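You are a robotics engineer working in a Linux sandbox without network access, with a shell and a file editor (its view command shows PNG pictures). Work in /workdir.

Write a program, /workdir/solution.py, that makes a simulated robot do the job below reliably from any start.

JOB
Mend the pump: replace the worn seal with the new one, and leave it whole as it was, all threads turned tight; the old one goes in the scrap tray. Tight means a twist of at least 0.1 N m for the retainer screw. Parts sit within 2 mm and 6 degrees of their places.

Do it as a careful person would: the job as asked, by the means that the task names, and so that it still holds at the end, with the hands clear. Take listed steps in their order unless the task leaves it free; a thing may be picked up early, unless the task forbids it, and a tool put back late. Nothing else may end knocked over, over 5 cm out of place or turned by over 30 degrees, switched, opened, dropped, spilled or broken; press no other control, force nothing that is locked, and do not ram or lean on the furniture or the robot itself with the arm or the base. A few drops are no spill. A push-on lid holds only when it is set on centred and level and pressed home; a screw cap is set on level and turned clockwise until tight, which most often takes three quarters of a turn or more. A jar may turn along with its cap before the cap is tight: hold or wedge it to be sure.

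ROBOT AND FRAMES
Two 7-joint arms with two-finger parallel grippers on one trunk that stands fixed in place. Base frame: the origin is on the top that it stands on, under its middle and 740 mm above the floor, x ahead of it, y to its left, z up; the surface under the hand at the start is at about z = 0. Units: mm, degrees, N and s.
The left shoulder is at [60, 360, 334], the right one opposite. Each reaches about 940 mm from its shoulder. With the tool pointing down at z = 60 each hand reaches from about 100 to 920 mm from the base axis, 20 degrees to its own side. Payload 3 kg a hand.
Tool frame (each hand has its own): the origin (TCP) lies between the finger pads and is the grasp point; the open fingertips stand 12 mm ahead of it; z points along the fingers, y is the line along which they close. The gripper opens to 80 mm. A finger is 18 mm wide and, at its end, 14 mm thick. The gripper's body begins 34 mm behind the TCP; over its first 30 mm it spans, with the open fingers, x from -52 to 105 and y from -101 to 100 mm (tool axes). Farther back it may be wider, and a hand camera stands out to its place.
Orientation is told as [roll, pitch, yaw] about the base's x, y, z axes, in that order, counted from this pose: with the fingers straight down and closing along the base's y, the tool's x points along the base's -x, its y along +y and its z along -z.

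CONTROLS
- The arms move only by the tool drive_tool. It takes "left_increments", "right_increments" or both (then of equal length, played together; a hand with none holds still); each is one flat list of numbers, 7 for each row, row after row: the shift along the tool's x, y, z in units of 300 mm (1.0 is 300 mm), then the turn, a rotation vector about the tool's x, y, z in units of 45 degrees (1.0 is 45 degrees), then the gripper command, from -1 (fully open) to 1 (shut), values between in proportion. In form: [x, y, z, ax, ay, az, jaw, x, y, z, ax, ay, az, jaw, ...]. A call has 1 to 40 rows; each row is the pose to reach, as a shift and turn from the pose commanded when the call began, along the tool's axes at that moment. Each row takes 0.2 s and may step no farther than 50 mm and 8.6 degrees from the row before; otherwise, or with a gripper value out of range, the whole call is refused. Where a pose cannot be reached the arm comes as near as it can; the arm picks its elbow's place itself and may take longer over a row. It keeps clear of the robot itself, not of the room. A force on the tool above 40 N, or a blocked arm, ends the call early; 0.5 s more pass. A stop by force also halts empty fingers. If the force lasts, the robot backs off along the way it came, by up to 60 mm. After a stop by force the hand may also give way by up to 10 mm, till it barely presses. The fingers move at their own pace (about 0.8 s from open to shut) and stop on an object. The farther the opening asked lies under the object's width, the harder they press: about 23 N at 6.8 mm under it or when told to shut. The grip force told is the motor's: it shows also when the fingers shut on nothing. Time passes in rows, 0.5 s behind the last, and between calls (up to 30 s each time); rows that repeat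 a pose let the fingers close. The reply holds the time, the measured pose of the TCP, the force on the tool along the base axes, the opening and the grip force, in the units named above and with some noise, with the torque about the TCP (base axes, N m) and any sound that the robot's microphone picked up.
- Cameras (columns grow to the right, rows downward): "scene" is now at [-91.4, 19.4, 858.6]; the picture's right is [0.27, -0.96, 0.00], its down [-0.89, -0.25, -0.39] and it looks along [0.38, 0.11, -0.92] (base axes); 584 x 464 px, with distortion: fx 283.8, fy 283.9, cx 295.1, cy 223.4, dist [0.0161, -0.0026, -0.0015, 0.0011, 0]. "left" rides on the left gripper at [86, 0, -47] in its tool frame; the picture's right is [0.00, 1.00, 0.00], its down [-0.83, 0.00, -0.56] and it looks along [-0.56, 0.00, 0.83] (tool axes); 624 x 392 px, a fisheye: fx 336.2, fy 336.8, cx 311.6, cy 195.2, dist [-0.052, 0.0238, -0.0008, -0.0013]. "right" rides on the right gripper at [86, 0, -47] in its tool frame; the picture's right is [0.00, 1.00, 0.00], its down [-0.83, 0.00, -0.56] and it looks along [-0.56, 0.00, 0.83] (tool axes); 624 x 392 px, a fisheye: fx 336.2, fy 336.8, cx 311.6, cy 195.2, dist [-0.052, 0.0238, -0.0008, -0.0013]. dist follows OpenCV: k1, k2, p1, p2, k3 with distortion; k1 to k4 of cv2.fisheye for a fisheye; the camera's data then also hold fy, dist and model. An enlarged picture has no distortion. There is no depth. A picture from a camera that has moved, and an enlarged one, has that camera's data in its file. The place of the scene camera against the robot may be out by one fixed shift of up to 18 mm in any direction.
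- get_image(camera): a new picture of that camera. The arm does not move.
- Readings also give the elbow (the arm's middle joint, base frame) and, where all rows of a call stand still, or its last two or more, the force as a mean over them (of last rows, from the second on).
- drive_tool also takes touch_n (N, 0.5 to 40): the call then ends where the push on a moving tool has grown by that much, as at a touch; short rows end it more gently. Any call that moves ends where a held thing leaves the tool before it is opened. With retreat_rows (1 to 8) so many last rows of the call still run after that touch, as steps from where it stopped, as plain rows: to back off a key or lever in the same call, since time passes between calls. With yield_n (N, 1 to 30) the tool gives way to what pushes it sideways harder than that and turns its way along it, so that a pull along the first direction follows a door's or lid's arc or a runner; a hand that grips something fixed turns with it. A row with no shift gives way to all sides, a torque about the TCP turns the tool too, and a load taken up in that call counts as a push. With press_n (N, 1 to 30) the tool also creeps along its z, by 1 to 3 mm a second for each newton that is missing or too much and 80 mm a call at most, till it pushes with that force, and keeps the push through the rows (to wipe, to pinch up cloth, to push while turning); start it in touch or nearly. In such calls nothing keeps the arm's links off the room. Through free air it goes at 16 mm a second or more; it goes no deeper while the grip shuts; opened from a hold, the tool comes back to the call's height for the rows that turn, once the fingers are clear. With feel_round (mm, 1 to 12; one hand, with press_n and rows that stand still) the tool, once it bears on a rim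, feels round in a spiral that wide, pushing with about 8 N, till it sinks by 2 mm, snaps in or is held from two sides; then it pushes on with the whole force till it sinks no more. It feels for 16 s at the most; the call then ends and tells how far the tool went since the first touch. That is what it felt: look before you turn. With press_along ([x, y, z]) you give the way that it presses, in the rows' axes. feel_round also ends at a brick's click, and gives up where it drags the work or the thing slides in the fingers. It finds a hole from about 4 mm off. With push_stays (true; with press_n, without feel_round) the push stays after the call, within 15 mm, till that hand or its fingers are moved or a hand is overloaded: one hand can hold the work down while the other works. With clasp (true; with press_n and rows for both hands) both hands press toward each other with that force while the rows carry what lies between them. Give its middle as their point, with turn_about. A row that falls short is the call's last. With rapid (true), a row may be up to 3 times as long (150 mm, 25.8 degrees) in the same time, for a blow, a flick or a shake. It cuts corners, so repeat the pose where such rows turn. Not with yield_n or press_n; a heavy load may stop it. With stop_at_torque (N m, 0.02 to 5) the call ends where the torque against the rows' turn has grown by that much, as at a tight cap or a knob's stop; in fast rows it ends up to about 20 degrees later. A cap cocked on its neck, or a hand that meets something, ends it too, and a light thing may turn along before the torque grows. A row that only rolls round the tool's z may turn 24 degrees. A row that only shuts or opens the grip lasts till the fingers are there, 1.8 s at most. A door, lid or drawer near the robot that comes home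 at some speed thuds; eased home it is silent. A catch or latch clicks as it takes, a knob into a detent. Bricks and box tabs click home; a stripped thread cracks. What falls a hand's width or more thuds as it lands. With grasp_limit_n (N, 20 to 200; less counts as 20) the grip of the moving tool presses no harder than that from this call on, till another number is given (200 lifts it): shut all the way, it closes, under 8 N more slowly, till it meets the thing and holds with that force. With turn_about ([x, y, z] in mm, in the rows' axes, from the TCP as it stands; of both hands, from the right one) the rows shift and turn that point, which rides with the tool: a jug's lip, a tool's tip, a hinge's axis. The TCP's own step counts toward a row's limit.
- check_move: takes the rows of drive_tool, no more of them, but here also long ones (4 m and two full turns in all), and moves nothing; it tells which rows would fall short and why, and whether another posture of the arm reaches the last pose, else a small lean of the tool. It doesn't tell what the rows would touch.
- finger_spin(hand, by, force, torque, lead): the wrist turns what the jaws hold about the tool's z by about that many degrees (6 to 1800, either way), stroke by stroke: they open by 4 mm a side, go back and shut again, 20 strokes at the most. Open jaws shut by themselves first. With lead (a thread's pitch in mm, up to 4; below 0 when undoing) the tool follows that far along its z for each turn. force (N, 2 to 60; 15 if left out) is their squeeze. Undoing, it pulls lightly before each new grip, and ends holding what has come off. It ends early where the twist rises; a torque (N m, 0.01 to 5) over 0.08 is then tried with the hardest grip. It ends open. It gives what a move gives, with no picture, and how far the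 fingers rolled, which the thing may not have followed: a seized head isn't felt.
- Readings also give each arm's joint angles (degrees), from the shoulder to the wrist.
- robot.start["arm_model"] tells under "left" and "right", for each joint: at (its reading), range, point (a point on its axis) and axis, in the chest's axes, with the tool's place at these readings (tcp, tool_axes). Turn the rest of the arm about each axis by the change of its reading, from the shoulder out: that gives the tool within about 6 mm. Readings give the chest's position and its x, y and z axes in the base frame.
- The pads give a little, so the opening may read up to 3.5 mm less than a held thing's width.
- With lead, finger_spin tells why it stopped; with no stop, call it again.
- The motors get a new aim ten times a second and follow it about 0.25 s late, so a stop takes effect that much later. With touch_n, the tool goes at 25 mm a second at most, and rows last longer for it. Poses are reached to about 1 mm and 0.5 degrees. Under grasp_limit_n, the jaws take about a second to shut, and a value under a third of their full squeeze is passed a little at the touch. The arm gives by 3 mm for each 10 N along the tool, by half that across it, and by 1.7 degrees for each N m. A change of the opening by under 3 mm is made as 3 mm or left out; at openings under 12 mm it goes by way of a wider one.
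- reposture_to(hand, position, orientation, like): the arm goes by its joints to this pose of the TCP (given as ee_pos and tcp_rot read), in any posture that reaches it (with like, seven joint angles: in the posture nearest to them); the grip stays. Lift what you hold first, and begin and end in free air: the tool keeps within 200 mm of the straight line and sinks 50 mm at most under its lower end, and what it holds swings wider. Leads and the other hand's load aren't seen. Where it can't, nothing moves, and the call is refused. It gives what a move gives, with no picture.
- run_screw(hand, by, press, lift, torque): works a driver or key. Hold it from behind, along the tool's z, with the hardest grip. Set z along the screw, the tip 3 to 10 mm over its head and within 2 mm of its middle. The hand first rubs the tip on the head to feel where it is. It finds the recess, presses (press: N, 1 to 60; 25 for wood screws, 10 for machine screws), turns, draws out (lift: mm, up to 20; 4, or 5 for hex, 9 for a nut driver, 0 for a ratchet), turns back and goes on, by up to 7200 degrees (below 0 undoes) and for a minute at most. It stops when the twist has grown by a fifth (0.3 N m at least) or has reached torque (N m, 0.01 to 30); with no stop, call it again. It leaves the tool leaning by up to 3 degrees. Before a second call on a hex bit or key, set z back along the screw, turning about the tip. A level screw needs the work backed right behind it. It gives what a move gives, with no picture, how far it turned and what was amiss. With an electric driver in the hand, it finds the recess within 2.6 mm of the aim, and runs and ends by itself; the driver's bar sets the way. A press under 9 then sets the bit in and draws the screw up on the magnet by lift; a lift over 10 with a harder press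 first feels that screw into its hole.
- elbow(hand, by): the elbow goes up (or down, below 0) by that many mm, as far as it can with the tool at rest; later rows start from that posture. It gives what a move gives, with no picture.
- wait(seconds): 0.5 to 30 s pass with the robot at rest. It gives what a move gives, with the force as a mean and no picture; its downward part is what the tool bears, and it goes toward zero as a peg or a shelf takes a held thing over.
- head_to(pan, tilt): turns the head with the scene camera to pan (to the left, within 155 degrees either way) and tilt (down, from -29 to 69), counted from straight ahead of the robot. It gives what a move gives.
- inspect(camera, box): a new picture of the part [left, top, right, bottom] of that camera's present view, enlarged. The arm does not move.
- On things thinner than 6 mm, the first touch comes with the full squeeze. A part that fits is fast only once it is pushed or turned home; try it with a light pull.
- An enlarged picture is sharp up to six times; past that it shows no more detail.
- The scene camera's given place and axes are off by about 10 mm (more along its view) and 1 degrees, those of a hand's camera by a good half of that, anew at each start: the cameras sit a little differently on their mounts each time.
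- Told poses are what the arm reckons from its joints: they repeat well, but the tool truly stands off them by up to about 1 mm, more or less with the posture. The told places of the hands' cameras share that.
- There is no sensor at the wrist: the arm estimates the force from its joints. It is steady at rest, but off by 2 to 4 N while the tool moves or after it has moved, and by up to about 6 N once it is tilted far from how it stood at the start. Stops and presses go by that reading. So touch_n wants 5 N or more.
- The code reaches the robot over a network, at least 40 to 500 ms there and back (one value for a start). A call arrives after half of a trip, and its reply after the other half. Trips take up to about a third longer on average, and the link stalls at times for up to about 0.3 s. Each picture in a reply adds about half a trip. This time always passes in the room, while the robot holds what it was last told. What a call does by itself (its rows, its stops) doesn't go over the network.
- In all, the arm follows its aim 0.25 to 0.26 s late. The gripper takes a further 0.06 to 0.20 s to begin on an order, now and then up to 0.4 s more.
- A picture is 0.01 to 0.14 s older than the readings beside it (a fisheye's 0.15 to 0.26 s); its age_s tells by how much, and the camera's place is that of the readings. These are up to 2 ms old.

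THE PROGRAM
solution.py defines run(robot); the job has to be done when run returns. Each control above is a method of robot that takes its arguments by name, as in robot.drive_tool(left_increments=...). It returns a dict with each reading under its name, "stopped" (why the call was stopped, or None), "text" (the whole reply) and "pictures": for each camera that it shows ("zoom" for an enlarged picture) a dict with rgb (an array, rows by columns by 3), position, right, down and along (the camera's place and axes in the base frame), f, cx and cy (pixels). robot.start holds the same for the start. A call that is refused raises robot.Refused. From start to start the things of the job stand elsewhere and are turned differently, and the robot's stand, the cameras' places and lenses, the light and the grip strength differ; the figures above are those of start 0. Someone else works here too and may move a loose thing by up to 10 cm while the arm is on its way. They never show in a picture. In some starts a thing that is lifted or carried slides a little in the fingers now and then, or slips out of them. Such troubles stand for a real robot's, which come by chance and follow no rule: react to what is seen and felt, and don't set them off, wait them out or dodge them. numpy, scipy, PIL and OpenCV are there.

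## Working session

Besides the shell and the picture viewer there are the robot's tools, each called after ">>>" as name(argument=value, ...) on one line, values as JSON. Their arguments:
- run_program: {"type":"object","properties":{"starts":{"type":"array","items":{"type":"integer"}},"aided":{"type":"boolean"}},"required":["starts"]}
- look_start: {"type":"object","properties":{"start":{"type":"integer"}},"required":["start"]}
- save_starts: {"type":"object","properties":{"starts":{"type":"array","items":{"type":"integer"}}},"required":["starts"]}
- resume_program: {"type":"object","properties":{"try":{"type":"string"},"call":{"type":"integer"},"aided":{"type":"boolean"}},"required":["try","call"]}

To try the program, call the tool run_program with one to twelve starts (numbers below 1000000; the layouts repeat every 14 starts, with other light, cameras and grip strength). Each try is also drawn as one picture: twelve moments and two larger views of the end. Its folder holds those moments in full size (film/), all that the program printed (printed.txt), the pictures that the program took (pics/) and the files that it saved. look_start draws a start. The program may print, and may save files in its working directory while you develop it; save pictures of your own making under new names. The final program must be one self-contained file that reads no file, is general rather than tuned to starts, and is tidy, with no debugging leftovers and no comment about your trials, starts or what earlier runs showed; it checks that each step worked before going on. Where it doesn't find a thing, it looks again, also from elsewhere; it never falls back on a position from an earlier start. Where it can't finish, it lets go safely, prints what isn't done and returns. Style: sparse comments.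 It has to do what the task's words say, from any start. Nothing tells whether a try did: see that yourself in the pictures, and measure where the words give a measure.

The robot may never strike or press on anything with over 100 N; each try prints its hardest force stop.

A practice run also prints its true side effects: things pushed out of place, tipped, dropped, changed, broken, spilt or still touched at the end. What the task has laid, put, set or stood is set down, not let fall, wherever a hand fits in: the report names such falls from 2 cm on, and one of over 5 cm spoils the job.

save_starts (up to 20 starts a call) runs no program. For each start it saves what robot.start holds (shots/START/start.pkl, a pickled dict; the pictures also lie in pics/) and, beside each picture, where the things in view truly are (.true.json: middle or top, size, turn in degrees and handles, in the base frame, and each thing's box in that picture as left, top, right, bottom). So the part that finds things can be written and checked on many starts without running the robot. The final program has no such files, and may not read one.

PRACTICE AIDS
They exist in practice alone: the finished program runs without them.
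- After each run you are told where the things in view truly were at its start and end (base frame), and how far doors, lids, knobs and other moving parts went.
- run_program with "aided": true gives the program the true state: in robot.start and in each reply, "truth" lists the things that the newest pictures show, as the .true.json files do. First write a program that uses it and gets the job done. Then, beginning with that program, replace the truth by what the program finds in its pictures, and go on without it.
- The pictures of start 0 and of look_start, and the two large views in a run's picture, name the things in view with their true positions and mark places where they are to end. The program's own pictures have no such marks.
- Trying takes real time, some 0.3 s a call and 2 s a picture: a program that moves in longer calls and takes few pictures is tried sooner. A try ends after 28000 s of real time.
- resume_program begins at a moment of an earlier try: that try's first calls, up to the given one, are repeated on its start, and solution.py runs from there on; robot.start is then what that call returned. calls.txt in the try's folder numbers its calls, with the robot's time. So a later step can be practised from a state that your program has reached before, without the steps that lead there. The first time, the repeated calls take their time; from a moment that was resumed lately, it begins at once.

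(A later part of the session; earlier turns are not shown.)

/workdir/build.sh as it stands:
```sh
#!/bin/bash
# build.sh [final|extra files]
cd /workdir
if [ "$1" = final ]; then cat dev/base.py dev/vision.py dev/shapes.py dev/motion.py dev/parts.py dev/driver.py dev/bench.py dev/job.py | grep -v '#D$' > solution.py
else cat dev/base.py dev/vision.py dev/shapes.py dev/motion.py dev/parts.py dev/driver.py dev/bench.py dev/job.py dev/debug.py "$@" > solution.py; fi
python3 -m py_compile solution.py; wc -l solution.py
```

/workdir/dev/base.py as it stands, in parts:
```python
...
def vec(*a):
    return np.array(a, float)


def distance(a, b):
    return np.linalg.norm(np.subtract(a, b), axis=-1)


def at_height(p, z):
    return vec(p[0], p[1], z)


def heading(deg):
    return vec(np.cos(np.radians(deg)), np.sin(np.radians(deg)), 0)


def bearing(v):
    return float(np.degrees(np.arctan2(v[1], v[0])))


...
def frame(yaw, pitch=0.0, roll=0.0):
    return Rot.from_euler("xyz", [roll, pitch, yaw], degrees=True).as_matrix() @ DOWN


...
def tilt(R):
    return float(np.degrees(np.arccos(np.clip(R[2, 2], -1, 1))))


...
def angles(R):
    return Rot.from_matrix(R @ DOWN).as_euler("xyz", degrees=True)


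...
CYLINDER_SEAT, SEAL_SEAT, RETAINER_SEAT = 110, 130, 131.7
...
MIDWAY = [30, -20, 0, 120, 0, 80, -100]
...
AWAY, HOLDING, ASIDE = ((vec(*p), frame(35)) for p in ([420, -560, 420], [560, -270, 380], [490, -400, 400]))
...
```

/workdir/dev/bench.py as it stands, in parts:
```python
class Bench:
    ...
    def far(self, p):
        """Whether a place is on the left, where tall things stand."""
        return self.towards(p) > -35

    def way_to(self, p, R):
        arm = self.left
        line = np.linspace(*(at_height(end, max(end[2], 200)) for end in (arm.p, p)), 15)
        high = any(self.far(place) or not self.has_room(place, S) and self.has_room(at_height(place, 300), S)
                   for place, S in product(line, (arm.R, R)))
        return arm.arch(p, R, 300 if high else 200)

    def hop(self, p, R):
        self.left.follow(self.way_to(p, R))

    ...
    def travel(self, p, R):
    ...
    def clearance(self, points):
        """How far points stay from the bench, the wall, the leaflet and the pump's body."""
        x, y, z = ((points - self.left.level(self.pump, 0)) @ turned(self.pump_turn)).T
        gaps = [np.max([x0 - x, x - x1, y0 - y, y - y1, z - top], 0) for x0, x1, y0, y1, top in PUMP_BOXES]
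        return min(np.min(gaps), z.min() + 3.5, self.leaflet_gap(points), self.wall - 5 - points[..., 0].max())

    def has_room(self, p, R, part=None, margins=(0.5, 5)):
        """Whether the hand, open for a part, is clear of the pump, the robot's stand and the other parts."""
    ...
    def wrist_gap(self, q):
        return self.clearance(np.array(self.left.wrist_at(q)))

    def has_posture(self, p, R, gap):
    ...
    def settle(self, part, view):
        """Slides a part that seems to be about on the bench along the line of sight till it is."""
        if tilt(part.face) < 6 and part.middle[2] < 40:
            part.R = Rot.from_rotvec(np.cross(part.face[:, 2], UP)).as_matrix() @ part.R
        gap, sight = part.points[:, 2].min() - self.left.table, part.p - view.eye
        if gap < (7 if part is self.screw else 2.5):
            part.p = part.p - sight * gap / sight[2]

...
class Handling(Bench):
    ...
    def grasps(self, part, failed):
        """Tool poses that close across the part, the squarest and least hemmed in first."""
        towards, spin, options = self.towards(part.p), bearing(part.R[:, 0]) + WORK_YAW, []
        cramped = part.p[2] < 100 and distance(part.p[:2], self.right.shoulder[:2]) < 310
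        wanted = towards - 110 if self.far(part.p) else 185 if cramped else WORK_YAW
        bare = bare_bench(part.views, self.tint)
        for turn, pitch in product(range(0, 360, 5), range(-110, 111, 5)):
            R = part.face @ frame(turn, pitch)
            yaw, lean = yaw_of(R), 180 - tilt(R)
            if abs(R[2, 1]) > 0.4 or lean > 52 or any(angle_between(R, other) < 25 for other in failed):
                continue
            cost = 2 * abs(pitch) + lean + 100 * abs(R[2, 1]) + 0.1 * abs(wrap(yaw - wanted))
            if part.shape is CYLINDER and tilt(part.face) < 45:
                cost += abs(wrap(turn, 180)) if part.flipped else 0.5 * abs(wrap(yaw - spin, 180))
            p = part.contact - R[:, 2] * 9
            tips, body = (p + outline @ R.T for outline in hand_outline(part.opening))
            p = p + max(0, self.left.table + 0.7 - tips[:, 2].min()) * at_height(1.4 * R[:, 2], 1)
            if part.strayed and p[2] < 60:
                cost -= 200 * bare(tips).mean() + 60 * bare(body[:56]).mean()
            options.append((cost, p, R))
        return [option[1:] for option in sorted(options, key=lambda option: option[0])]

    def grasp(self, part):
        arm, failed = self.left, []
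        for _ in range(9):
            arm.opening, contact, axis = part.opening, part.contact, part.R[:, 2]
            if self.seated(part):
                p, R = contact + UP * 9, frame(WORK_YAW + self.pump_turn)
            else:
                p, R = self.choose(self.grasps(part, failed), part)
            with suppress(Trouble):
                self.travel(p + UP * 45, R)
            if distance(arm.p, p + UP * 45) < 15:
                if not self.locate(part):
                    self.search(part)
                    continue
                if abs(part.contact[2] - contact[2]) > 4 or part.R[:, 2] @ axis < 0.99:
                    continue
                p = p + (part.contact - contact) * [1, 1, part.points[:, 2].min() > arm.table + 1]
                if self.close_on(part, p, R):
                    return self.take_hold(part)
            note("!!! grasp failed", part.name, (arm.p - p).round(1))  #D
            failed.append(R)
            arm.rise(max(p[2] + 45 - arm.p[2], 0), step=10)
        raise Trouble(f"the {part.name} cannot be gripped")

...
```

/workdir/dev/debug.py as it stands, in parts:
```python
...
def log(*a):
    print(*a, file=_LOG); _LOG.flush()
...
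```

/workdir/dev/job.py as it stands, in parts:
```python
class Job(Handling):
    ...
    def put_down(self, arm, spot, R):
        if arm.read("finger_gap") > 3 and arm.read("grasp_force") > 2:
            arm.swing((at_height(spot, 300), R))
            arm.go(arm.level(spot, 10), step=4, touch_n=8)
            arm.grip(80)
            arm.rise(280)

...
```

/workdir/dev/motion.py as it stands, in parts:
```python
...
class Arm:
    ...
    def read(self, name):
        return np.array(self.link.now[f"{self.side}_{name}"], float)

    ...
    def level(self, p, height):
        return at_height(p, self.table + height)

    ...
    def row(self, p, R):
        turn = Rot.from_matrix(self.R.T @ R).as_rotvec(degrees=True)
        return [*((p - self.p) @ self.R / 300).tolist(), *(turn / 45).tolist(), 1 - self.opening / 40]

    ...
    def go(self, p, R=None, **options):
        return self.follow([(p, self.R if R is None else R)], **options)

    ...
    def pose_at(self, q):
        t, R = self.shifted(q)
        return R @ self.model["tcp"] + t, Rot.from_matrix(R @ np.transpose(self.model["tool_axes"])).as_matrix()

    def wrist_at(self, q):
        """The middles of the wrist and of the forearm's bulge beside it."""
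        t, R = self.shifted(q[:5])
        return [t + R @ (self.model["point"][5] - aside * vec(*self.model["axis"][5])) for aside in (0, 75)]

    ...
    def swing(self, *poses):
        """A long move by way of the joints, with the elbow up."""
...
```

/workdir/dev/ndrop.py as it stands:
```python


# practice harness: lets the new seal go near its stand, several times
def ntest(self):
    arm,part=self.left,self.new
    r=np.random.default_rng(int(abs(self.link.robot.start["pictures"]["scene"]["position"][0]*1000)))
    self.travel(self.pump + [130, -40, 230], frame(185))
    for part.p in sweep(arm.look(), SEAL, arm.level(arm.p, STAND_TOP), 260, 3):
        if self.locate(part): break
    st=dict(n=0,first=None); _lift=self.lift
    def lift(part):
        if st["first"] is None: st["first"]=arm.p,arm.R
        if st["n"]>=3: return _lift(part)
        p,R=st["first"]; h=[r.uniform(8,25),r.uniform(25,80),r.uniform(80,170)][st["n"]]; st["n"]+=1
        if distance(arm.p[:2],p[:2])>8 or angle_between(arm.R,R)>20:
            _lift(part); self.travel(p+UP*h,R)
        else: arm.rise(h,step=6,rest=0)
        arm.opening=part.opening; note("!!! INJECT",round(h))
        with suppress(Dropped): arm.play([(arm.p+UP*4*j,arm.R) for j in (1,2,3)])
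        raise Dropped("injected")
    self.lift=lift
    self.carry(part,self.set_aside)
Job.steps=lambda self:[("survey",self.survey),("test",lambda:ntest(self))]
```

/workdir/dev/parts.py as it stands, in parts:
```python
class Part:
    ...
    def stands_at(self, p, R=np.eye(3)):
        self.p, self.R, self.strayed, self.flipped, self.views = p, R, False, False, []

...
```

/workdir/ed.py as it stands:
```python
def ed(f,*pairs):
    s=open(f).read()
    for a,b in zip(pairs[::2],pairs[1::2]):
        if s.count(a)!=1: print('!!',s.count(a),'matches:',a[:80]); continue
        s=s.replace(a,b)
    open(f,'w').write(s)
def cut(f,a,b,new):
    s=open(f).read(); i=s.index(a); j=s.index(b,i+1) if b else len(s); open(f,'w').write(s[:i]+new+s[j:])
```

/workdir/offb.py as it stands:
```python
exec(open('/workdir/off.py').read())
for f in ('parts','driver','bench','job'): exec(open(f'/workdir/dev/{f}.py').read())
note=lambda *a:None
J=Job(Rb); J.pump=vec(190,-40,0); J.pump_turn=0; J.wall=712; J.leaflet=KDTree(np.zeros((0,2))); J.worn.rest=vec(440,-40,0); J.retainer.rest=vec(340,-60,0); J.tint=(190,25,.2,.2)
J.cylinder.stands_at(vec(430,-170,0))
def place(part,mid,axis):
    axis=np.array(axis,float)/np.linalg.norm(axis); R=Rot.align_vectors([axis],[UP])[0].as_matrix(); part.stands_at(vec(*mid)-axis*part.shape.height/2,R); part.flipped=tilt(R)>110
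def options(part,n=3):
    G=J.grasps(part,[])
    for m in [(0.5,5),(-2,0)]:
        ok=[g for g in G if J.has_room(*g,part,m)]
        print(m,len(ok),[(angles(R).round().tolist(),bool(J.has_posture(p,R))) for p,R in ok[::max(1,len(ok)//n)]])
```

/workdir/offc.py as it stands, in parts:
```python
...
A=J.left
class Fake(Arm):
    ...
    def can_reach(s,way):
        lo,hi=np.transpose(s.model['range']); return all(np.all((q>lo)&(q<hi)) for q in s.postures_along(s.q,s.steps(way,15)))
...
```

```bash
cd /workdir; for s in 8412 26; do echo == $s; grep -h ">>" runs/064_start$s/log.txt | grep -v "cal \|wall\|chosen.* 25\. " | cut -c1-150; done; python3 lg.py 064_start8412 66-86 | cut -c1-250; grep -n "force" runs/064_start26/log.txt | grep -v touch | cut -c1-300
```

```text
== 8412
   >>36 chosen [ 203. -310.   29.] [   0.  -10. -165.] 62 0
   >>42 !!! INJECT 11
   >>43 !!! dropped new seal [ 201.9 -309.4   53.2]
   >>44 !!! search new seal
   >>63 place [ 198. -316.   20.] [10.6]
   >>64 !!! found new seal [ 198.9 -309.5   19.9] 7 0.73 ([200.0, -310.0, 20.0], 0)
   >>67 chosen [ 200. -307.   28.] [   2.  -17. -120.] 62 0
== 26
   >>36 chosen [ 202. -308.   28.] [   0.  -10. -165.] 62 0
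   >>42 !!! INJECT 13
   >>43 !!! dropped new seal [ 202.2 -310.    53.3]
   >>44 !!! search new seal
   >>63 place [ 199. -314.   20.] [10.4]
   >>64 !!! found new seal [ 199.6 -311.3   21.3] 8 0.73 ([200.0, -310.0, 20.0], 0)
   >>67 chosen [ 201. -310.   30.] [  -2.  -13. -122.] 62 0
   >>72 chosen [ 203. -310.   28.] [  -0.  -15. -138.] 62 2
   >>73 !!! grasp failed new seal [ -3.8   0.6 165. ]
   >>79 chosen [ 203. -312.   28.] [ -0. -15. 162.] 62 2
   >>80 !!! grasp failed new seal [ -0.1  -0.5 122.8]
   >>91 chosen [ 205. -307.   26.] [ 0. 40. 52.] 62 4
   >>97 !!! grasp failed new seal [-0.1 -0.2 -0.5]
   >>103 chosen [ 202. -307.   28.] [   0.  -35. -113.] 62 0
66 l 115.7 [270,-129.9,230.2] [2,-17.1,-109.3] F [-0.1,0.7,0.8] g 60.8 0.0
67 check_move every row is in reach
 >>67 chosen [200. -307. 28.] [2. -17. -120.] 62 0
68 l 120.2 [199.8,-307,72.9] [1.7,-17,-120] F [-0.8,1.6,0.9] g 60.8 0.1
69 ins
 fit69 SEAL 5 [200. -309.1 16.3] [1.3 0.9 0.6] yaw 0.1 score 0.67
 fit69 SEAL 5 [200. -309. 16.3] [-0. 0. 0.] yaw 0.1 score 0.68
70 l 121.9 [201.7,-306.2,63.9] [1.9,-17.1,-120.4] F [-0.3,0.6,1.2] g 60.8 0.1
71 l 124.7 [201,-307.3,29.2] [1.9,-17.1,-120.4] F [-2.5,1.8,1.2] g 60.8 0.0 {touch_n: 12}
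72 l 126.3 [201,-307.3,29.2] [1.9,-17.1,-120.4] F [-2.5,1.8,1.2] g 42.5 6.9 {grasp_limit_n: 25}
73 l 128.4 [200.8,-307.3,39] [1.9,-17.1,-120.4] F [0.4,0.3,-0.7] g 42.5 6.6
74 l 130.4 [200.8,-306.9,69.6] [1.9,-17.1,-120.4] F [-0.4,2.6,-1] g 42.5 7.1
75 l 133.4 [269.3,-129.3,229.5] [1.9,-17.1,-109] F [-0.8,0.6,0.6] g 42.5 6.6
76 repos l 136.1 [269.2,-128.9,229.3] [2.2,-17,-109.1] F [-2.6,0.7,-2] g 42.5 7.1
77 l 138.7 [269.4,-129.7,230.5] [-0.1,-10,-153.6] F [0.2,1,-0.3] g 42.5 7.1
78 repos l 140.5 [269.5,-129.7,230.5] [-0.1,-10.1,-153.5] F [-0.4,2.3,-0.7] g 42.5 7.1
79 l 144.9 [201.6,-309.7,193.4] [0.1,-9.6,-165.1] F [-0.1,2.5,0.3] g 42.5 6.9 [OOR: row 7 (row 7: the arm would meet the other arm; short by 33.0 mm and 0.0 degrees)]
 Job.steps=lambda self:[("survey",self.survey),("test",lambda:ntest(self))]
 _lift(part); self.travel(p+UP*h,R)
<run_path>.Trouble: the left arm falls short
80 l 146.6 [201.9,-309.2,250.7] [0.2,-9.6,-165.1] F [0,2.2,-0.1] g 42.5 6.9 [OOR: row 5 (row 5: the arm would meet the other arm; short by 3.0 mm and 0.0 degrees)]
81 r 148.6 [419.5,-559.3,469.8] [-0.2,0,35] F [-0.4,2.5,-1] g 80.0 0.0
82 r 150.2 [420.3,-560.2,419.5] [-0.2,0,35] F [0.6,2.6,0.2] g 80.0 0.0
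83 reposture_to REFUSED it found no way there; nothing moved
84 l 153.3 [393.3,-90.1,300.6] [-0.2,0.2,-180] F [-0.7,0.1,-0.1] g 42.5 6.8
85 repos l 156.8 [392.9,-90.4,300.6] [-0.2,0.2,179.9] F [-2.2,0.8,-2] g 42.5 6.5
86 l 165.5 [393.5,-89.7,141.6] [-0.2,0.2,179.9] F [0.6,1.8,2.1] g 42.5 6.9 {touch_n: 8}
```

```bash
cd /workdir; python3 lg.py 064_start8412 34-37 | cut -c1-250;  grep -h "^3[4-7] \|^7[5-9] " runs/064_start8412/log.txt | grep -o "^[0-9]* \|q \[.*\]" | paste - - | cut -c1-80; grep -n "^\(6[7-9]\|7[0-9]\|8[0-9]\|9[0-9]\|10[0-9]\|11[0-5]\) " runs/064_start26/log.txt | cut -d: -f2- | sed 's/ Tz [^ ]*//; s/left hand would fall short//; s/; another posture.*//; s/, /,/g' | cut -c1-270
```

```text
34 get
35 ins
 fit35 SEAL 2 [201. -310. 16.1] [-0.7 -1.2 0. ] yaw 0.0 score 0.72
 fit35 SEAL 2 [201. -310. 16.1] [-0. -0. 0.] yaw 0.0 score 0.72
36 check_move every row is in reach
 >>36 chosen [203. -310. 29.] [0. -10. -165.] 62 0
37 l 63.2 [201.7,-309.7,74.1] [0.2,-9.9,-165.3] F [-0.8,2.4,-0.2] g 60.8 0.1
34 	35 
36 	37 
q [29, 68, 61, 91, -55, 57, -62]	75 
q [1, 2, 65, 138, 18, 28, -58]	76 
q [36, 1, 30, 138, 20, 28, -60]	77 
q [35, 6, 30, 129, 10, 47, -96]	78 
q [64, 5, 0, 128, 14, 47, -98]	79 
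q [28, 53, 63, 92, -41, 63, -66]   ['left hand out of reach, approached as far a
67 check_move every row is in reach
68 drive l 115.3 [199.5,-309.3,74.6] [-2.5,-13.2,-122.3] F [-0.9,1.8,1.7] g 61.0 0.0 q [36,55,46,99,-40,38,-26]   
69 inspect left
70 check_move : row 3 (row 3: the arm would meet the other arm; short by 6.0 mm and 0.0 degrees
71 check_move : row 3 (row 3: the arm would meet the other arm; short by 5.0 mm and 0.0 degrees
72 check_move every row is in reach
73 drive l 118.3 [199.0,-309.1,193.0] [-2.1,-13.3,-123.1] F [0.4,0.9,0.9] g 61.0 0.0 q [29,45,56,100,-34,48,-28]   ['left hand out of reach,approached as far as the arm can: row 4 (row 4: the arm would meet the other arm; short by 7.0 mm and 0.0 degrees)']
74 drive l 119.4 [199.4,-309.2,192.7] [-2.2,-13.3,-123.1] F [0.7,0.9,1.1] g 61.0 0.1 q [29,45,56,100,-34,48,-28]   
75 check_move : row 1 (row 1: the arm would meet the other arm; short by 7.0 mm and 2.0 degrees
76 drive l 122.4 [270.9,-131.3,230.2] [-2.1,-13.2,-112.0] F [0.2,0.0,-0.2] g 61.0 0.1 q [-18,24,83,133,-20,38,-34]   
77 repos l 125.6 [270.8,-131.2,230.1] [-2.3,-13.3,-111.8] F [-1.2,1.3,0.5] g 61.0 0.1 q [60,3,4,134,18,38,-61]   
78 drive l 128.7 [270.4,-130.8,229.9] [-0.3,-14.7,173.3] F [2.1,0.5,0.5] g 61.0 0.1 q [60,9,4,122,14,58,-131]   
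79 check_move every row is in reach
80 drive l 133.7 [203.2,-312.5,150.8] [0.2,-14.9,162.4] F [1.3,0.9,-0.1] g 61.0 0.2 q [27,74,76,82,-56,80,-95]   ['left hand out of reach,approached as far as the arm can: row 8 (row 8: the arm would meet the other arm; short by 22.0 mm and 0.0 degrees)']
81 drive l 134.7 [203.7,-312.4,150.7] [0.2,-14.9,162.4] F [1.5,0.8,0.2] g 61.0 0.0 q [27,74,76,82,-56,79,-95]   
82 drive l 137.6 [271.0,-130.9,229.3] [0.1,-15.0,173.4] F [0.8,1.1,0.6] g 61.0 0.2 q [-12,64,90,118,-52,77,-86]   
83 drive l 141.1 [270.6,-130.3,230.1] [-0.1,-35.2,-101.4] F [-1.4,1.1,1.9] g 61.0 0.0 q [-28,49,84,141,-66,21,2]   
84 drive l 142.4 [271.1,-131.5,230.1] [-0.1,-35.2,-101.5] F [-1.6,2.1,1.9] g 61.0 0.1 q [-28,49,84,141,-66,21,2]   
85 drive l 145.1 [270.6,-130.6,230.4] [0.1,-9.9,-151.5] F [0.1,1.1,1.3] g 61.0 0.0 q [-17,56,90,125,-53,65,-51]   
86 repos l 149.2 [270.2,-130.5,230.0] [0.2,-9.8,-151.5] F [0.1,0.5,0.6] g 61.0 0.0 q [63,5,2,129,13,46,-96]   
87 check_move : row 5 (row 5: the arm would meet the other arm; short by 21.0 mm and 0.0 degrees
88 drive l 150.5 [271.2,-130.3,230.2] [0.2,-9.8,-151.5] F [0.3,0.5,-0.1] g 61.0 0.0 q [63,5,2,129,13,46,-96]   
89 drive l 155.9 [263.9,-136.4,231.4] [-25.1,25.3,8.6] F [-2.4,0.8,0.5] g 61.0 0.0 q [60,2,3,136,56,37,32]   
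90 drive l 158.1 [270.5,-130.5,230.1] [-0.4,40.0,63.0] F [0.1,1.9,1.3] g 61.0 0.0 q [59,1,3,138,68,34,69]   
91 check_move every row is in reach
92 drive l 162.4 [203.5,-306.9,70.6] [0.5,39.9,52.7] F [-0.4,1.9,0.7] g 61.0 0.0 q [38,50,40,109,30,12,86]   
93 inspect left
94 drive l 163.7 [203.4,-306.0,62.8] [0.1,40.2,52.4] F [-0.3,3.1,2.7] g 61.0 0.2 q [38,51,41,109,30,11,85]   
95 drive l 166.3 [203.3,-307.2,27.1] [-0.3,39.8,52.1] F [-0.3,2.1,2.8] g 61.0 0.0 q [39,56,40,106,29,9,83] {'touch_n': 12}  
96 drive l 167.8 [203.1,-307.1,27.1] [-0.2,39.8,52.1] F [-0.6,2.6,2.8] g 43.1 0.2 q [39,56,40,106,29,9,83] {'grasp_limit_n': 25}  
97 drive l 168.8 [203.2,-307.2,27.1] [-0.3,39.8,52.1] F [-0.3,2.7,3.0] g 61.2 0.1 q [39,56,40,106,29,9,83] {'grasp_limit_n': 200}  
98 drive l 170.6 [203.7,-307.4,73.1] [-0.2,39.8,52.1] F [0.2,3.2,0.6] g 61.2 0.1 q [39,49,40,109,30,12,86]   
99 drive l 173.7 [271.6,-130.7,229.8] [-0.1,39.9,63.2] F [-1.1,3.8,2.3] g 61.2 0.1 q [-7,4,70,138,64,31,71]   
100 repos l 176.6 [271.6,-130.6,229.6] [-0.4,39.7,62.9] F [-0.2,2.7,0.7] g 61.2 0.0 q [56,2,6,138,68,34,69]   
101 drive l 182.0 [270.0,-130.7,229.9] [-2.9,-34.7,-96.9] F [0.0,2.2,1.4] g 61.2 0.1 q [56,0,12,141,65,21,-89]   
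102 drive l 183.1 [271.5,-131.5,229.7] [-0.4,-35.3,-101.5] F [-0.9,0.1,0.9] g 61.2 0.1 q [56,1,12,140,66,21,-94]   
103 check_move every row is in reach
104 drive l 187.6 [202.3,-307.3,74.0] [0.3,-35.0,-112.6] F [1.2,2.5,1.9] g 61.2 0.0 q [43,47,36,114,11,0,-60]   
105 inspect left
106 drive l 189.1 [203.9,-306.1,61.3] [0.0,-35.1,-112.9] F [-0.7,2.8,2.5] g 61.2 0.0 q [42,49,36,113,11,0,-61]   
107 drive l 191.7 [204.7,-307.0,27.8] [0.1,-35.2,-112.9] F [0.0,1.0,1.5] g 61.2 0.1 q [43,54,35,110,9,-2,-62] {'touch_n': 12}  ['the left wrist leant on something,up to 7 N']
108 drive l 193.2 [202.5,-306.3,26.8] [-0.3,-34.8,-112.7] F [-2.7,2.2,2.7] g 42.6 8.0 q [44,54,35,110,9,-2,-62] {'grasp_limit_n': 25}  ['the left wrist leant on something,up to 7 N']
109 drive l 195.2 [203.8,-306.6,36.3] [-0.2,-34.8,-112.7] F [0.0,2.8,1.0] g 42.6 8.1 q [44,53,35,111,10,-1,-62]   ['the left wrist leant on something,up to 6 N']
110 drive l 197.0 [204.0,-306.4,67.5] [-0.2,-34.8,-112.7] F [0.6,3.0,2.0] g 42.6 8.6 q [42,48,36,113,10,1,-60]   
111 drive l 199.9 [270.0,-130.6,229.4] [-0.4,-34.8,-101.3] F [-1.6,0.2,1.3] g 42.6 7.8 q [-24,13,91,144,43,11,-78]   
112 drive l 202.6 [271.3,-130.5,230.5] [0.1,-10.1,-153.6] F [1.6,0.6,1.0] g 42.6 7.9 q [-1,13,66,129,-2,46,-88]   
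113 repos l 205.3 [271.1,-130.9,230.5] [0.1,-9.9,-153.6] F [0.4,0.9,0.5] g 42.6 8.1 q [64,5,0,128,14,47,-98]   
114 drive l 209.4 [204.1,-304.0,186.3] [-0.3,-10.2,-164.4] F [1.7,0.7,1.5] g 42.6 8.0 q [30,50,58,94,-36,60,-68]   ['left hand out of reach,approached as far as the arm can: row 6 (row 6: the arm would meet the other arm; short by 10.0 mm and 0.0 degrees)']
115 drive l 211.4 [204.2,-304.2,267.6] [-0.1,-10.3,-164.5] F [2.3,0.9,0.1] g 42.6 7.3 q [28,44,63,91,-31,67,-70]   ['left hand out of reach,approached as far as the arm can: row 7 (row 7: the arm would meet the other arm; short by 12.0 mm and 0.0 degrees)']
```

```bash
cd /workdir; cat > dev/probe.py <<'E'


def run(robot):
    job=Job(robot); L,Rt=job.left,job.right
    Rt.swing(HOLDING); L.swing(L.pose_at(MIDWAY)); hub=vec(270,-130,230)
    out=heading(bearing(vec(200,-310,0)-Rt.shoulder))
    for name,rp in (("HOLDING",HOLDING),("ASIDE",ASIDE)):
        Rt.go(*rp); log(name,Rt.q.round())
        for yaw,pitch in ((195,-10),(195,-15),(195,-20),(170,-15),(220,-15)):
            R=frame(yaw,pitch); L.swing((hub,R)); row=[]
            for z in (30,75,120,160,200):
                best=None
                for d in (180,165,149,135,120,105,90):
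                    p=at_height(Rt.shoulder+out*d,z)
                    if not L.can_reach([(at_height(Rt.shoulder+out*230,200),R),(p,R)]): break
                    best=d
                row.append(best)
            print(name,yaw,pitch,row)
E
./build.sh dev/probe.py
```

```text
1775 solution.py
```

>>> run_program(starts=[12], aided=true)

```text
start 12: the program ran to its end; ended at 64 s after 276 calls; force stops 0; side effects: none; picture: runs/065_start12/film.png
truly, at the start (base frame, mm): new seal middle [200.0, -310.0, 20.0], turned -90.0 degrees; finned cylinder middle [140.0, -90.0, 134.0], turned -90.0 degrees; scrap tray top [200.0, 550.0, 4.0], turned -180.0 degrees; cup seal leaflet middle [404.0, 323.0, 133.0], turned -104.0 degrees; electric cross screwdriver middle [199.0, 333.0, 159.0], turned -101.0 degrees; way bar (green end pushed in: it drives in; red: o middle [205.0, 332.0, 109.0], slid to -5.0 (shut -5.0, open 5.0)
truly, at the end (base frame, mm): new seal middle [200.0, -310.0, 20.0], turned -90.0 degrees; finned cylinder middle [140.0, -90.0, 134.0], turned -90.0 degrees; scrap tray top [200.0, 550.0, 4.0], turned -180.0 degrees; returned twin pump middle [131.0, -30.0, 120.0], turned -90.0 degrees; cross screwdriver middle [-8.0, -177.0, 15.0], turned -75.0 degrees
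truly, parts that move: way bar (green end pushed in: it drives in; red: o slides from -5 (shut) to 5 (open) mm: -5 at the start, -5 to -5 on the way, -5 at the end
HOLDING 195 -10 [149, 149, 120, 120, 120]
HOLDING 195 -15 [149, 149, 120, 120, 105]
HOLDING 195 -20 [135, 149, 120, 120, 90]
HOLDING 170 -15 [149, 149, 135, 135, 105]
HOLDING 220 -15 [149, 149, 135, 135, 105]
ASIDE 195 -10 [149, 149, 120, 135, 120]
ASIDE 195 -15 [149, 149, 120, 120, 105]
ASIDE 195 -20 [135, 149, 120, 120, 90]
ASIDE 170 -15 [149, 149, 135, 135, 105]
ASIDE 220 -15 [149, 149, 135, 135, 105]
```

```bash
cd /workdir; grep "^\(11[6-9]\|12[0-9]\) " runs/064_start26/log.txt | sed 's/ Tz [^ ]*//; s/left hand would fall short//; s/; another posture.*//; s/, /,/g' | cut -c1-300; python3 - <<'E'
from ed import *
s=open('dev/bench.py').read()
a=s.index('    def way_to('); b=s.index('    def hop(')
s=s[:a]+'''    def crowding(self, p, radius):
        """How far a place lies within a radius of the right shoulder."""
        return max(radius - distance(p[:2], self.right.shoulder[:2]), 0)

    def way_to(self, p, R):
        """A way up, across and down that shies from the right arm."""
        arm = self.left
        ends = [vec(end[0] + self.crowding(end, 230), end[1], max(end[2], 200)) for end in (arm.p, p)]
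        if any(self.far(place) or not self.has_room(place, S) and self.has_room(at_height(place, 300), S)
               for place, S in product(np.linspace(*ends, 15), (arm.R, R))):
            ends = [at_height(end, max(end[2], 300)) for end in ends]
        return [(ends[0], arm.R), (ends[1], R), (p, R)]

'''+s[b:]
open('dev/bench.py','w').write(s)
ed('dev/bench.py','''        cramped = part.p[2] < 100 and distance(part.p[:2], self.right.shoulder[:2]) < 310
''','''        cramped = part.p[2] < 100 and self.crowding(part.p, 310)
''','tilt(part.face) < 6 and','tilt(part.face) < 10 and','@ axis < 0.99:','@ axis < 0.975:',
'''            options.append((cost, p, R))
''','''            options.append((cost + self.crowding(p - 240 * R[:, 2], 212), p, R))
''')
ed('dev/ndrop.py','''    self.travel(self.pump + [130''','''    self.right.swing(HOLDING); self.travel(self.pump + [130''')
E
./build.sh dev/ndrop.py; timeout 570 python3 - <<'E'
exec(open('offc.py').read())
for pump in [(190,-40,0),(190,-90,0),(140,-90,0)]:
    J.pump=vec(*pump); J.cylinder.stands_at(J.pump+[240,-130,0]); J.retainer.stands_at(J.pump+[150,-20,0]); J.n=0
    for d in ([0,0,0],[-3,-2,0],[3,2,0]):
        J.new.stands_at(J.pump+[60,-220,16]+d); G=[g for g in J.grasps(J.new,[])[:60] if J.has_room(*g,J.new)]
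        print(pump,[angles(R).round().tolist()[1:] for p,R in G[:4]])
E
```

```text
116 drive r 213.3 [418.5,-561.5,468.7] [0.0,-0.1,35.0] F [-0.4,-0.4,-0.1] g 80.0 0.0 q [-27,-27,-2,126,-1,81,-64]   
117 drive r 214.8 [420.0,-559.9,420.0] [0.0,-0.1,35.0] F [0.8,-1.4,0.4] g 80.0 0.3 q [-27,-27,-2,133,-1,74,-63]   
118 reposture_to REFUSED it found no way there; nothing moved
119 drive l 217.7 [395.2,-90.8,300.3] [0.1,0.0,179.8] F [0.5,0.8,1.8] g 42.6 8.3 q [-24,28,85,117,-32,64,-105]   
120 repos l 220.9 [395.6,-90.8,300.6] [-0.2,-0.1,179.7] F [1.3,1.0,-0.4] g 42.6 7.8 q [48,4,5,118,0,58,-127]   
121 drive l 229.6 [395.1,-91.4,140.7] [0.3,0.1,179.7] F [0.3,2.0,1.1] g 42.6 7.4 q [52,19,2,125,-1,36,-126] {'touch_n': 8}  
122 drive l 236.9 [393.5,-90.6,12.4] [-0.2,-0.1,179.7] F [1.2,-0.2,2.1] g 42.6 7.2 q [52,36,1,122,-2,23,-126] {'touch_n': 8} stopped in row 34 (left hand): the force on the tool passed its limit at 40 N (the readings are from after the 
123 drive l 238.2 [393.4,-90.7,12.4] [-0.2,-0.1,179.7] F [2.2,1.1,1.0] g 80.0 0.1 q [52,36,1,122,-2,23,-126] {'grasp_limit_n': 200}  
124 drive l 240.6 [393.6,-90.8,292.5] [-0.2,-0.1,179.7] F [1.9,1.1,-0.9] g 80.0 0.0 q [48,5,6,119,-1,57,-126]   
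125 drive l 245.9 [442.2,181.3,462.9] [0.0,-0.3,-25.3] F [0.6,0.5,0.9] g 80.0 0.0 q [28,-25,-2,125,-1,80,1]   
1786 solution.py
(190, -40, 0) [[0.0, -175.0], [0.0, 180.0], [0.0, -170.0], [0.0, 175.0]]
(190, -40, 0) [[0.0, -175.0], [0.0, 180.0], [0.0, -170.0], [0.0, 175.0]]
(190, -40, 0) [[0.0, -175.0], [0.0, 180.0], [0.0, -170.0], [0.0, 175.0]]
(190, -90, 0) [[-5.0, -175.0], [0.0, -175.0], [-5.0, 180.0], [-5.0, -170.0]]
(190, -90, 0) [[-5.0, -175.0], [-5.0, 180.0], [-5.0, -170.0], [-5.0, 175.0]]
(190, -90, 0) [[0.0, -175.0], [0.0, 180.0], [0.0, -170.0], [0.0, 175.0]]
(140, -90, 0) [[-15.0, -175.0], [-15.0, -170.0], [-15.0, -165.0], [-15.0, -160.0]]
(140, -90, 0) [[-15.0, -165.0], [-15.0, -160.0], [-15.0, -155.0], [-20.0, -175.0]]
(140, -90, 0) [[-15.0, -175.0], [-15.0, 180.0], [-15.0, -170.0], [-15.0, 175.0]]
```

```bash
cd /workdir; python3 - <<'E'
from ed import *
ed('dev/job.py','arm.go(arm.level(spot, 10), step=4, touch_n=8)','arm.go(arm.level(spot, 13), step=3, touch_n=8)')
E
./build.sh dev/ndrop.py
```

```text
1786 solution.py
```

>>> run_program(starts=[8412,26,12,40], aided=true)

```text
start 8412: the program ran to its end; ended at 372 s after 228 calls; force stops 0; side effects: none; picture: runs/066_start8412/film.png
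truly, at the start (base frame, mm): new seal middle [200.0, -310.0, 20.0], turned -90.0 degrees; finned cylinder middle [140.0, -90.0, 134.0], turned -90.0 degrees; cup seal leaflet middle [404.0, 323.0, 133.0], turned -104.0 degrees; electric cross screwdriver middle [199.0, 333.0, 159.0], turned -101.0 degrees; tool block middle [201.0, 332.0, 35.0], turned -104.0 degrees
truly, at the end (base frame, mm): new seal middle [173.0, -316.0, 14.0], turned -179.0 degrees; finned cylinder middle [140.0, -90.0, 134.0], turned -90.0 degrees; scrap tray top [200.0, 550.0, 4.0], turned -180.0 degrees; cup seal leaflet middle [404.0, 323.0, 133.0], turned -104.0 degrees; electric cross screwdriver middle [199.0, 333.0, 159.0], turned -101.0 degrees
truly, parts that move: way bar (green end pushed in: it drives in; red: o slides from -5 (shut) to 5 (open) mm: -5 at the start, -5 to -5 on the way, -5 at the end; electric cross screwdriver shaft turns from 0 (shut) to 360 (open) degrees: -0 at the start, -0 to -0 on the way, -0 at the end
Stopped: the new seal is not to be found. Not done: test.

start 26: the program ran to its end; ended at 262 s after 150 calls; force stops 0; side effects: none; picture: runs/066_start26/film.png
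truly, at the start (base frame, mm): new seal middle [200.0, -310.0, 20.0], turned -90.0 degrees; finned cylinder middle [140.0, -90.0, 134.0], turned -90.0 degrees; cup seal leaflet middle [404.0, 323.0, 133.0], turned -104.0 degrees
truly, at the end (base frame, mm): new seal middle [395.0, -91.0, 4.0], turned -177.0 degrees; finned cylinder middle [140.0, -90.0, 134.0], turned -90.0 degrees; returned twin pump middle [131.0, -30.0, 120.0], turned -90.0 degrees; cross screwdriver middle [-8.0, -177.0, 15.0], turned -75.0 degrees; cup seal leaflet middle [404.0, 323.0, 133.0], turned -104.0 degrees
The pump is mended.

start 12: the program ran to its end; ended at 347 s after 195 calls; force stops 0; side effects: none; picture: runs/066_start12/film.png
truly, at the start (base frame, mm): new seal middle [200.0, -310.0, 20.0], turned -90.0 degrees; finned cylinder middle [140.0, -90.0, 134.0], turned -90.0 degrees; scrap tray top [200.0, 550.0, 4.0], turned -180.0 degrees; cup seal leaflet middle [404.0, 323.0, 133.0], turned -104.0 degrees; electric cross screwdriver middle [199.0, 333.0, 159.0], turned -101.0 degrees; way bar (green end pushed in: it drives in; red: o middle [205.0, 332.0, 109.0], slid to -5.0 (shut -5.0, open 5.0)
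truly, at the end (base frame, mm): new seal middle [192.0, -283.0, 16.0], turned -160.0 degrees; finned cylinder middle [139.0, -90.0, 134.0], turned -90.0 degrees; scrap tray top [200.0, 550.0, 4.0], turned -180.0 degrees; cup seal leaflet middle [404.0, 323.0, 133.0], turned -104.0 degrees; electric cross screwdriver middle [199.0, 333.0, 159.0], turned -101.0 degrees
truly, parts that move: way bar (green end pushed in: it drives in; red: o slides from -5 (shut) to 5 (open) mm: -5 at the start, -5 to -5 on the way, -5 at the end; electric cross screwdriver shaft turns from 0 (shut) to 360 (open) degrees: -0 at the start, -0 to -0 on the way, -0 at the end
Stopped: stopped in row 2 (left hand): the arm was blocked (forearm on something outside); the commanded pose is now the measured one. Not done: test.

start 40: the program ran to its end; ended at 295 s after 175 calls; force stops 0; side effects: none; picture: runs/066_start40/film.png
truly, at the start (base frame, mm): new seal middle [200.0, -310.0, 20.0], turned -90.0 degrees; finned cylinder middle [140.0, -90.0, 134.0], turned -90.0 degrees; scrap tray top [200.0, 550.0, 4.0], turned -180.0 degrees; cup seal leaflet middle [404.0, 323.0, 133.0], turned -104.0 degrees
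truly, at the end (base frame, mm): new seal middle [162.0, -328.0, 7.0], turned 125.0 degrees; finned cylinder middle [140.0, -90.0, 134.0], turned -90.0 degrees; scrap tray top [200.0, 550.0, 4.0], turned -180.0 degrees; cup seal leaflet middle [404.0, 323.0, 133.0], turned -104.0 degrees; electric cross screwdriver middle [199.0, 333.0, 159.0], turned -101.0 degrees
truly, parts that move: way bar (green end pushed in: it drives in; red: o slides from -5 (shut) to 5 (open) mm: -5 at the start, -5 to -5 on the way, -5 at the end; electric cross screwdriver shaft turns from 0 (shut) to 360 (open) degrees: -0 at the start, -0 to -0 on the way, -0 at the end
Stopped: the new seal is not to be found. Not done: test.
```

```bash
cd /workdir; for s in 8412 12 40; do echo == $s; grep -h ">>\|out of reach\|leant\|blocked" runs/066_start$s/log.txt | grep -v "cal \|wall\|chosen.* 240\.\|chosen.* 300\.\|search\|INJECT" | sed 's/ Tz [^ ]*//; s/left hand out of reach, approached as far as the arm can/OOR/; s/, /,/g' | cut -c1-230; done; grep -c "out of reach" runs/066_start26/log.txt
```

```text
== 8412
   >>38 chosen [ 203. -309.   29.] [   0.  -15. -175.] 62 0
   >>45 !!! dropped new seal [ 202.1 -309.2   51.8]
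   >>60 place [ 198. -316.   21.] [11.3]
   >>61 !!! found new seal [ 200.2 -310.3   20.7] 0 0.77 ([200.0,-310.0,20.0],0)
   >>64 chosen [ 202. -308.   29.] [  -0.  -20. -120.] 62 0
   >>77 !!! dropped new seal [ 201.5 -309.    82.2]
   >>93 place [ 213. -309.   21.] []
   >>102 place [143. 105.  21.] [4.2]
   >>108 place [157.  80.  21.] [4.2]
   >>178 place [-100. -146.   21.] [4.2]
   >>187 place [140. -80. 126.] [4.2]
   >>207 place [ 240. -358.   21.] [4.2]
== 12
   >>38 chosen [ 199. -312.   29.] [   0.  -20. -175.] 62 0
   >>45 !!! dropped new seal [ 201.7 -309.5   65.6]
   >>67 place [ 192. -318.   21.] [10.4]
   >>68 !!! found new seal [ 195.9 -309.4   21.2] 0 0.72 ([200.0,-310.0,20.0],0)
   >>71 chosen [ 197. -307.   29.] [  -0.  -20. -119.] 62 0
   >>84 !!! dropped new seal [ 201.9 -309.2   81. ]
   >>106 place [ 188. -268.   21.] [11.8]
   >>107 !!! found new seal [ 180.7 -277.5   14.3] 18 0.8 ([185.0,-278.0,14.0],18)
   >>110 chosen [ 181. -277.   27.] [  16.  -18. -139.] 62 2
114 drive l 194.9 [184.7,-280.2,48.9] [16.5,-18.7,-139.0] F [0.7,1.4,1.9] g 61.1 0.0 q [68,40,13,117,20,0,-80] {'touch_n': 12} stopped in row 7 (left hand): the arm was blocked (hand on something outside); the commanded pose is no
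115 drive l 196.0 [184.7,-280.3,48.9] [16.5,-18.7,-139.0] F [0.6,1.3,1.9] g 61.1 0.0 q [68,40,13,117,20,0,-80]   ['the left wrist leant on something,up to 5 N','hardest press of base,trunk or arm so far: 41 N']
   >>115 !!! grasp failed new seal [ 1.  -4.1 20.6]
116 drive l 197.4 [184.9,-279.9,72.9] [16.5,-18.6,-138.9] F [-0.4,-0.4,-1.2] g 61.1 0.1 q [69,36,12,118,19,2,-78]   ['the left wrist leant on something,up to 5 N','hardest press of base,trunk or arm so far: 41 N']
   >>117 chosen [ 184. -276.   28.] [  19.  -12. -164.] 62 1
121 drive l 205.7 [185.5,-280.4,34.6] [19.1,-11.7,-163.8] F [1.3,-0.3,-0.8] g 61.1 0.0 q [64,42,15,115,10,4,-98] {'touch_n': 12}  ['the left wrist leant on something,up to 34 N','hardest press of base,trunk or arm so far: 41 N']
   >>121 !!! grasp failed new seal [ 1.7 -3.5  6.3]
122 drive l 207.4 [184.4,-277.3,67.2] [18.5,-11.7,-163.7] F [1.2,1.0,-2.3] g 61.1 0.1 q [65,37,14,117,15,8,-101]   ['the left wrist leant on something,up to 34 N','hardest press of base,trunk or arm so far: 41 N']
   >>128 chosen [ 183. -279.   29.] [-24.  43.  29.] 62 1
   >>134 !!! grasp failed new seal [ 0.5  0.3 -0.5]
   >>141 chosen [ 185. -277.   26.] [ 11. -17. 172.] 62 1
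   >>146 !!! grasp failed new seal [ 0.1 -0.2 17.8]
   >>151 chosen [ 189. -280.   28.] [-18.  18. -12.] 62 1
   >>156 !!! grasp failed new seal [ 0.2  0.5 15.7]
   >>160 chosen [ 191. -280.   26.] [-18.  43. -33.] 62 1
   >>165 !!! grasp failed new seal [ 0.1  0.1 16.3]
   >>169 chosen [ 186. -275.   28.] [  14.  -22. -113.] 62 0
   >>174 chosen [ 185. -281.   31.] [-27.  39.   3.] 62 1
   >>180 !!! grasp failed new seal [0.5 0.1 0.4]
   >>185 chosen [ 185. -275.   27.] [  14.  -26. -109.] 52 0
186 drive l 331.1 [185.7,-276.1,72.8] [14.2,-25.5,-109.1] F [0.1,-0.9,0.8] g 60.7 0.0 q [78,37,-1,122,-12,-7,-16]   ['the left forearm leant on something,up to 10 N','hardest press of base,trunk or arm so far: 41 N']
188 drive l 332.6 [184.7,-279.8,74.1] [14.4,-25.9,-109.4] F [-0.9,0.0,-0.6] g 60.7 0.0 q [78,37,-1,121,-12,-8,-16]  stopped in row 2 (left hand): the arm was blocked (forearm on something outside); the commanded pose is now th ['t
<run_path>.Trouble: stopped in row 2 (left hand): the arm was blocked (forearm on something outside); the commanded pose is now the measured one
189 drive l 335.9 [184.5,-279.5,247.4] [14.4,-25.9,-109.4] F [1.5,-1.5,-0.1] g 60.7 0.1 q [69,15,10,124,-8,12,-21]   ['OOR: row 13 (row 13: the arm would meet the other arm; short by 4.0 mm and 0.0 degrees)','hardest press of base
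== 40
   >>38 chosen [ 205. -310.   28.] [   0.  -15. -175.] 62 0
   >>45 !!! dropped new seal [ 203.2 -310.8   55.3]
   >>60 place [ 201. -317.   20.] [11.7]
   >>61 !!! found new seal [ 201.8 -312.9   21.2] 0 0.8 ([200.0,-311.0,20.0],0)
   >>64 chosen [ 203. -310.   29.] [  -0.  -20. -120.] 62 0
   >>77 !!! dropped new seal [ 202.1 -310.6  118.8]
   >>91 place [ 229. -280.   20.] [11.3]
   >>92 !!! found new seal [ 211.2 -279.3   12. ] 16 0.77 ([210.0,-277.0,14.0],18)
   >>95 chosen [ 212. -277.   20.] [  -3.  -16. -104.] 62 0
   >>106 !!! dropped new seal [ 201.5 -310.4  141.4]
   >>120 place [ 204. -325.   20.] [4.9]
   >>130 place [148. 107.  20.] [4.9,3.6]
   >>136 place [140. -81. 126.] [4.9,3.6]
   >>154 place [ 655. -446.   20.] [4.9,3.6]
0
```

```bash
cd /workdir; timeout 570 python3 - <<'E'
exec(open('offc.py').read())
J.pump=vec(140,-90,0)
for q in ([68,40,13,117,20,0,-80],[64,42,15,115,10,4,-98],[78,37,-1,122,-12,-7,-16],[43,54,35,110,9,-2,-62]):
    W=np.array(A.wrist_at(q)); print((W-J.pump).round().tolist(),J.wrist_gap(q).round(), (A.pose_at(q)[0]-J.pump).round())
E
```

```text
[[5.0, -37.0, 210.0], [-57.0, -74.0, 230.0]] 98.0 [  45. -191.   51.]
[[25.0, -41.0, 203.0], [-41.0, -70.0, 221.0]] 91.0 [  48. -192.   39.]
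[[26.0, -9.0, 208.0], [-49.0, -11.0, 202.0]] 90.0 [  42. -182.   65.]
[[57.0, -47.0, 176.0], [3.0, -84.0, 214.0]] 66.0 [  71. -220.   32.]
```

```bash
cd /workdir; python3 - <<'E'
from ed import *
ed('dev/bench.py','''        return self.clearance(np.array(self.left.wrist_at(q)))
''','''        points, piston = np.array(self.left.wrist_at(q)), self.left.level(self.pump, SEAL_SEAT)
        return min(self.clearance(points), distance(points, piston).min() - 25)
''')
E
./build.sh dev/drops.py
```

```text
1798 solution.py
```

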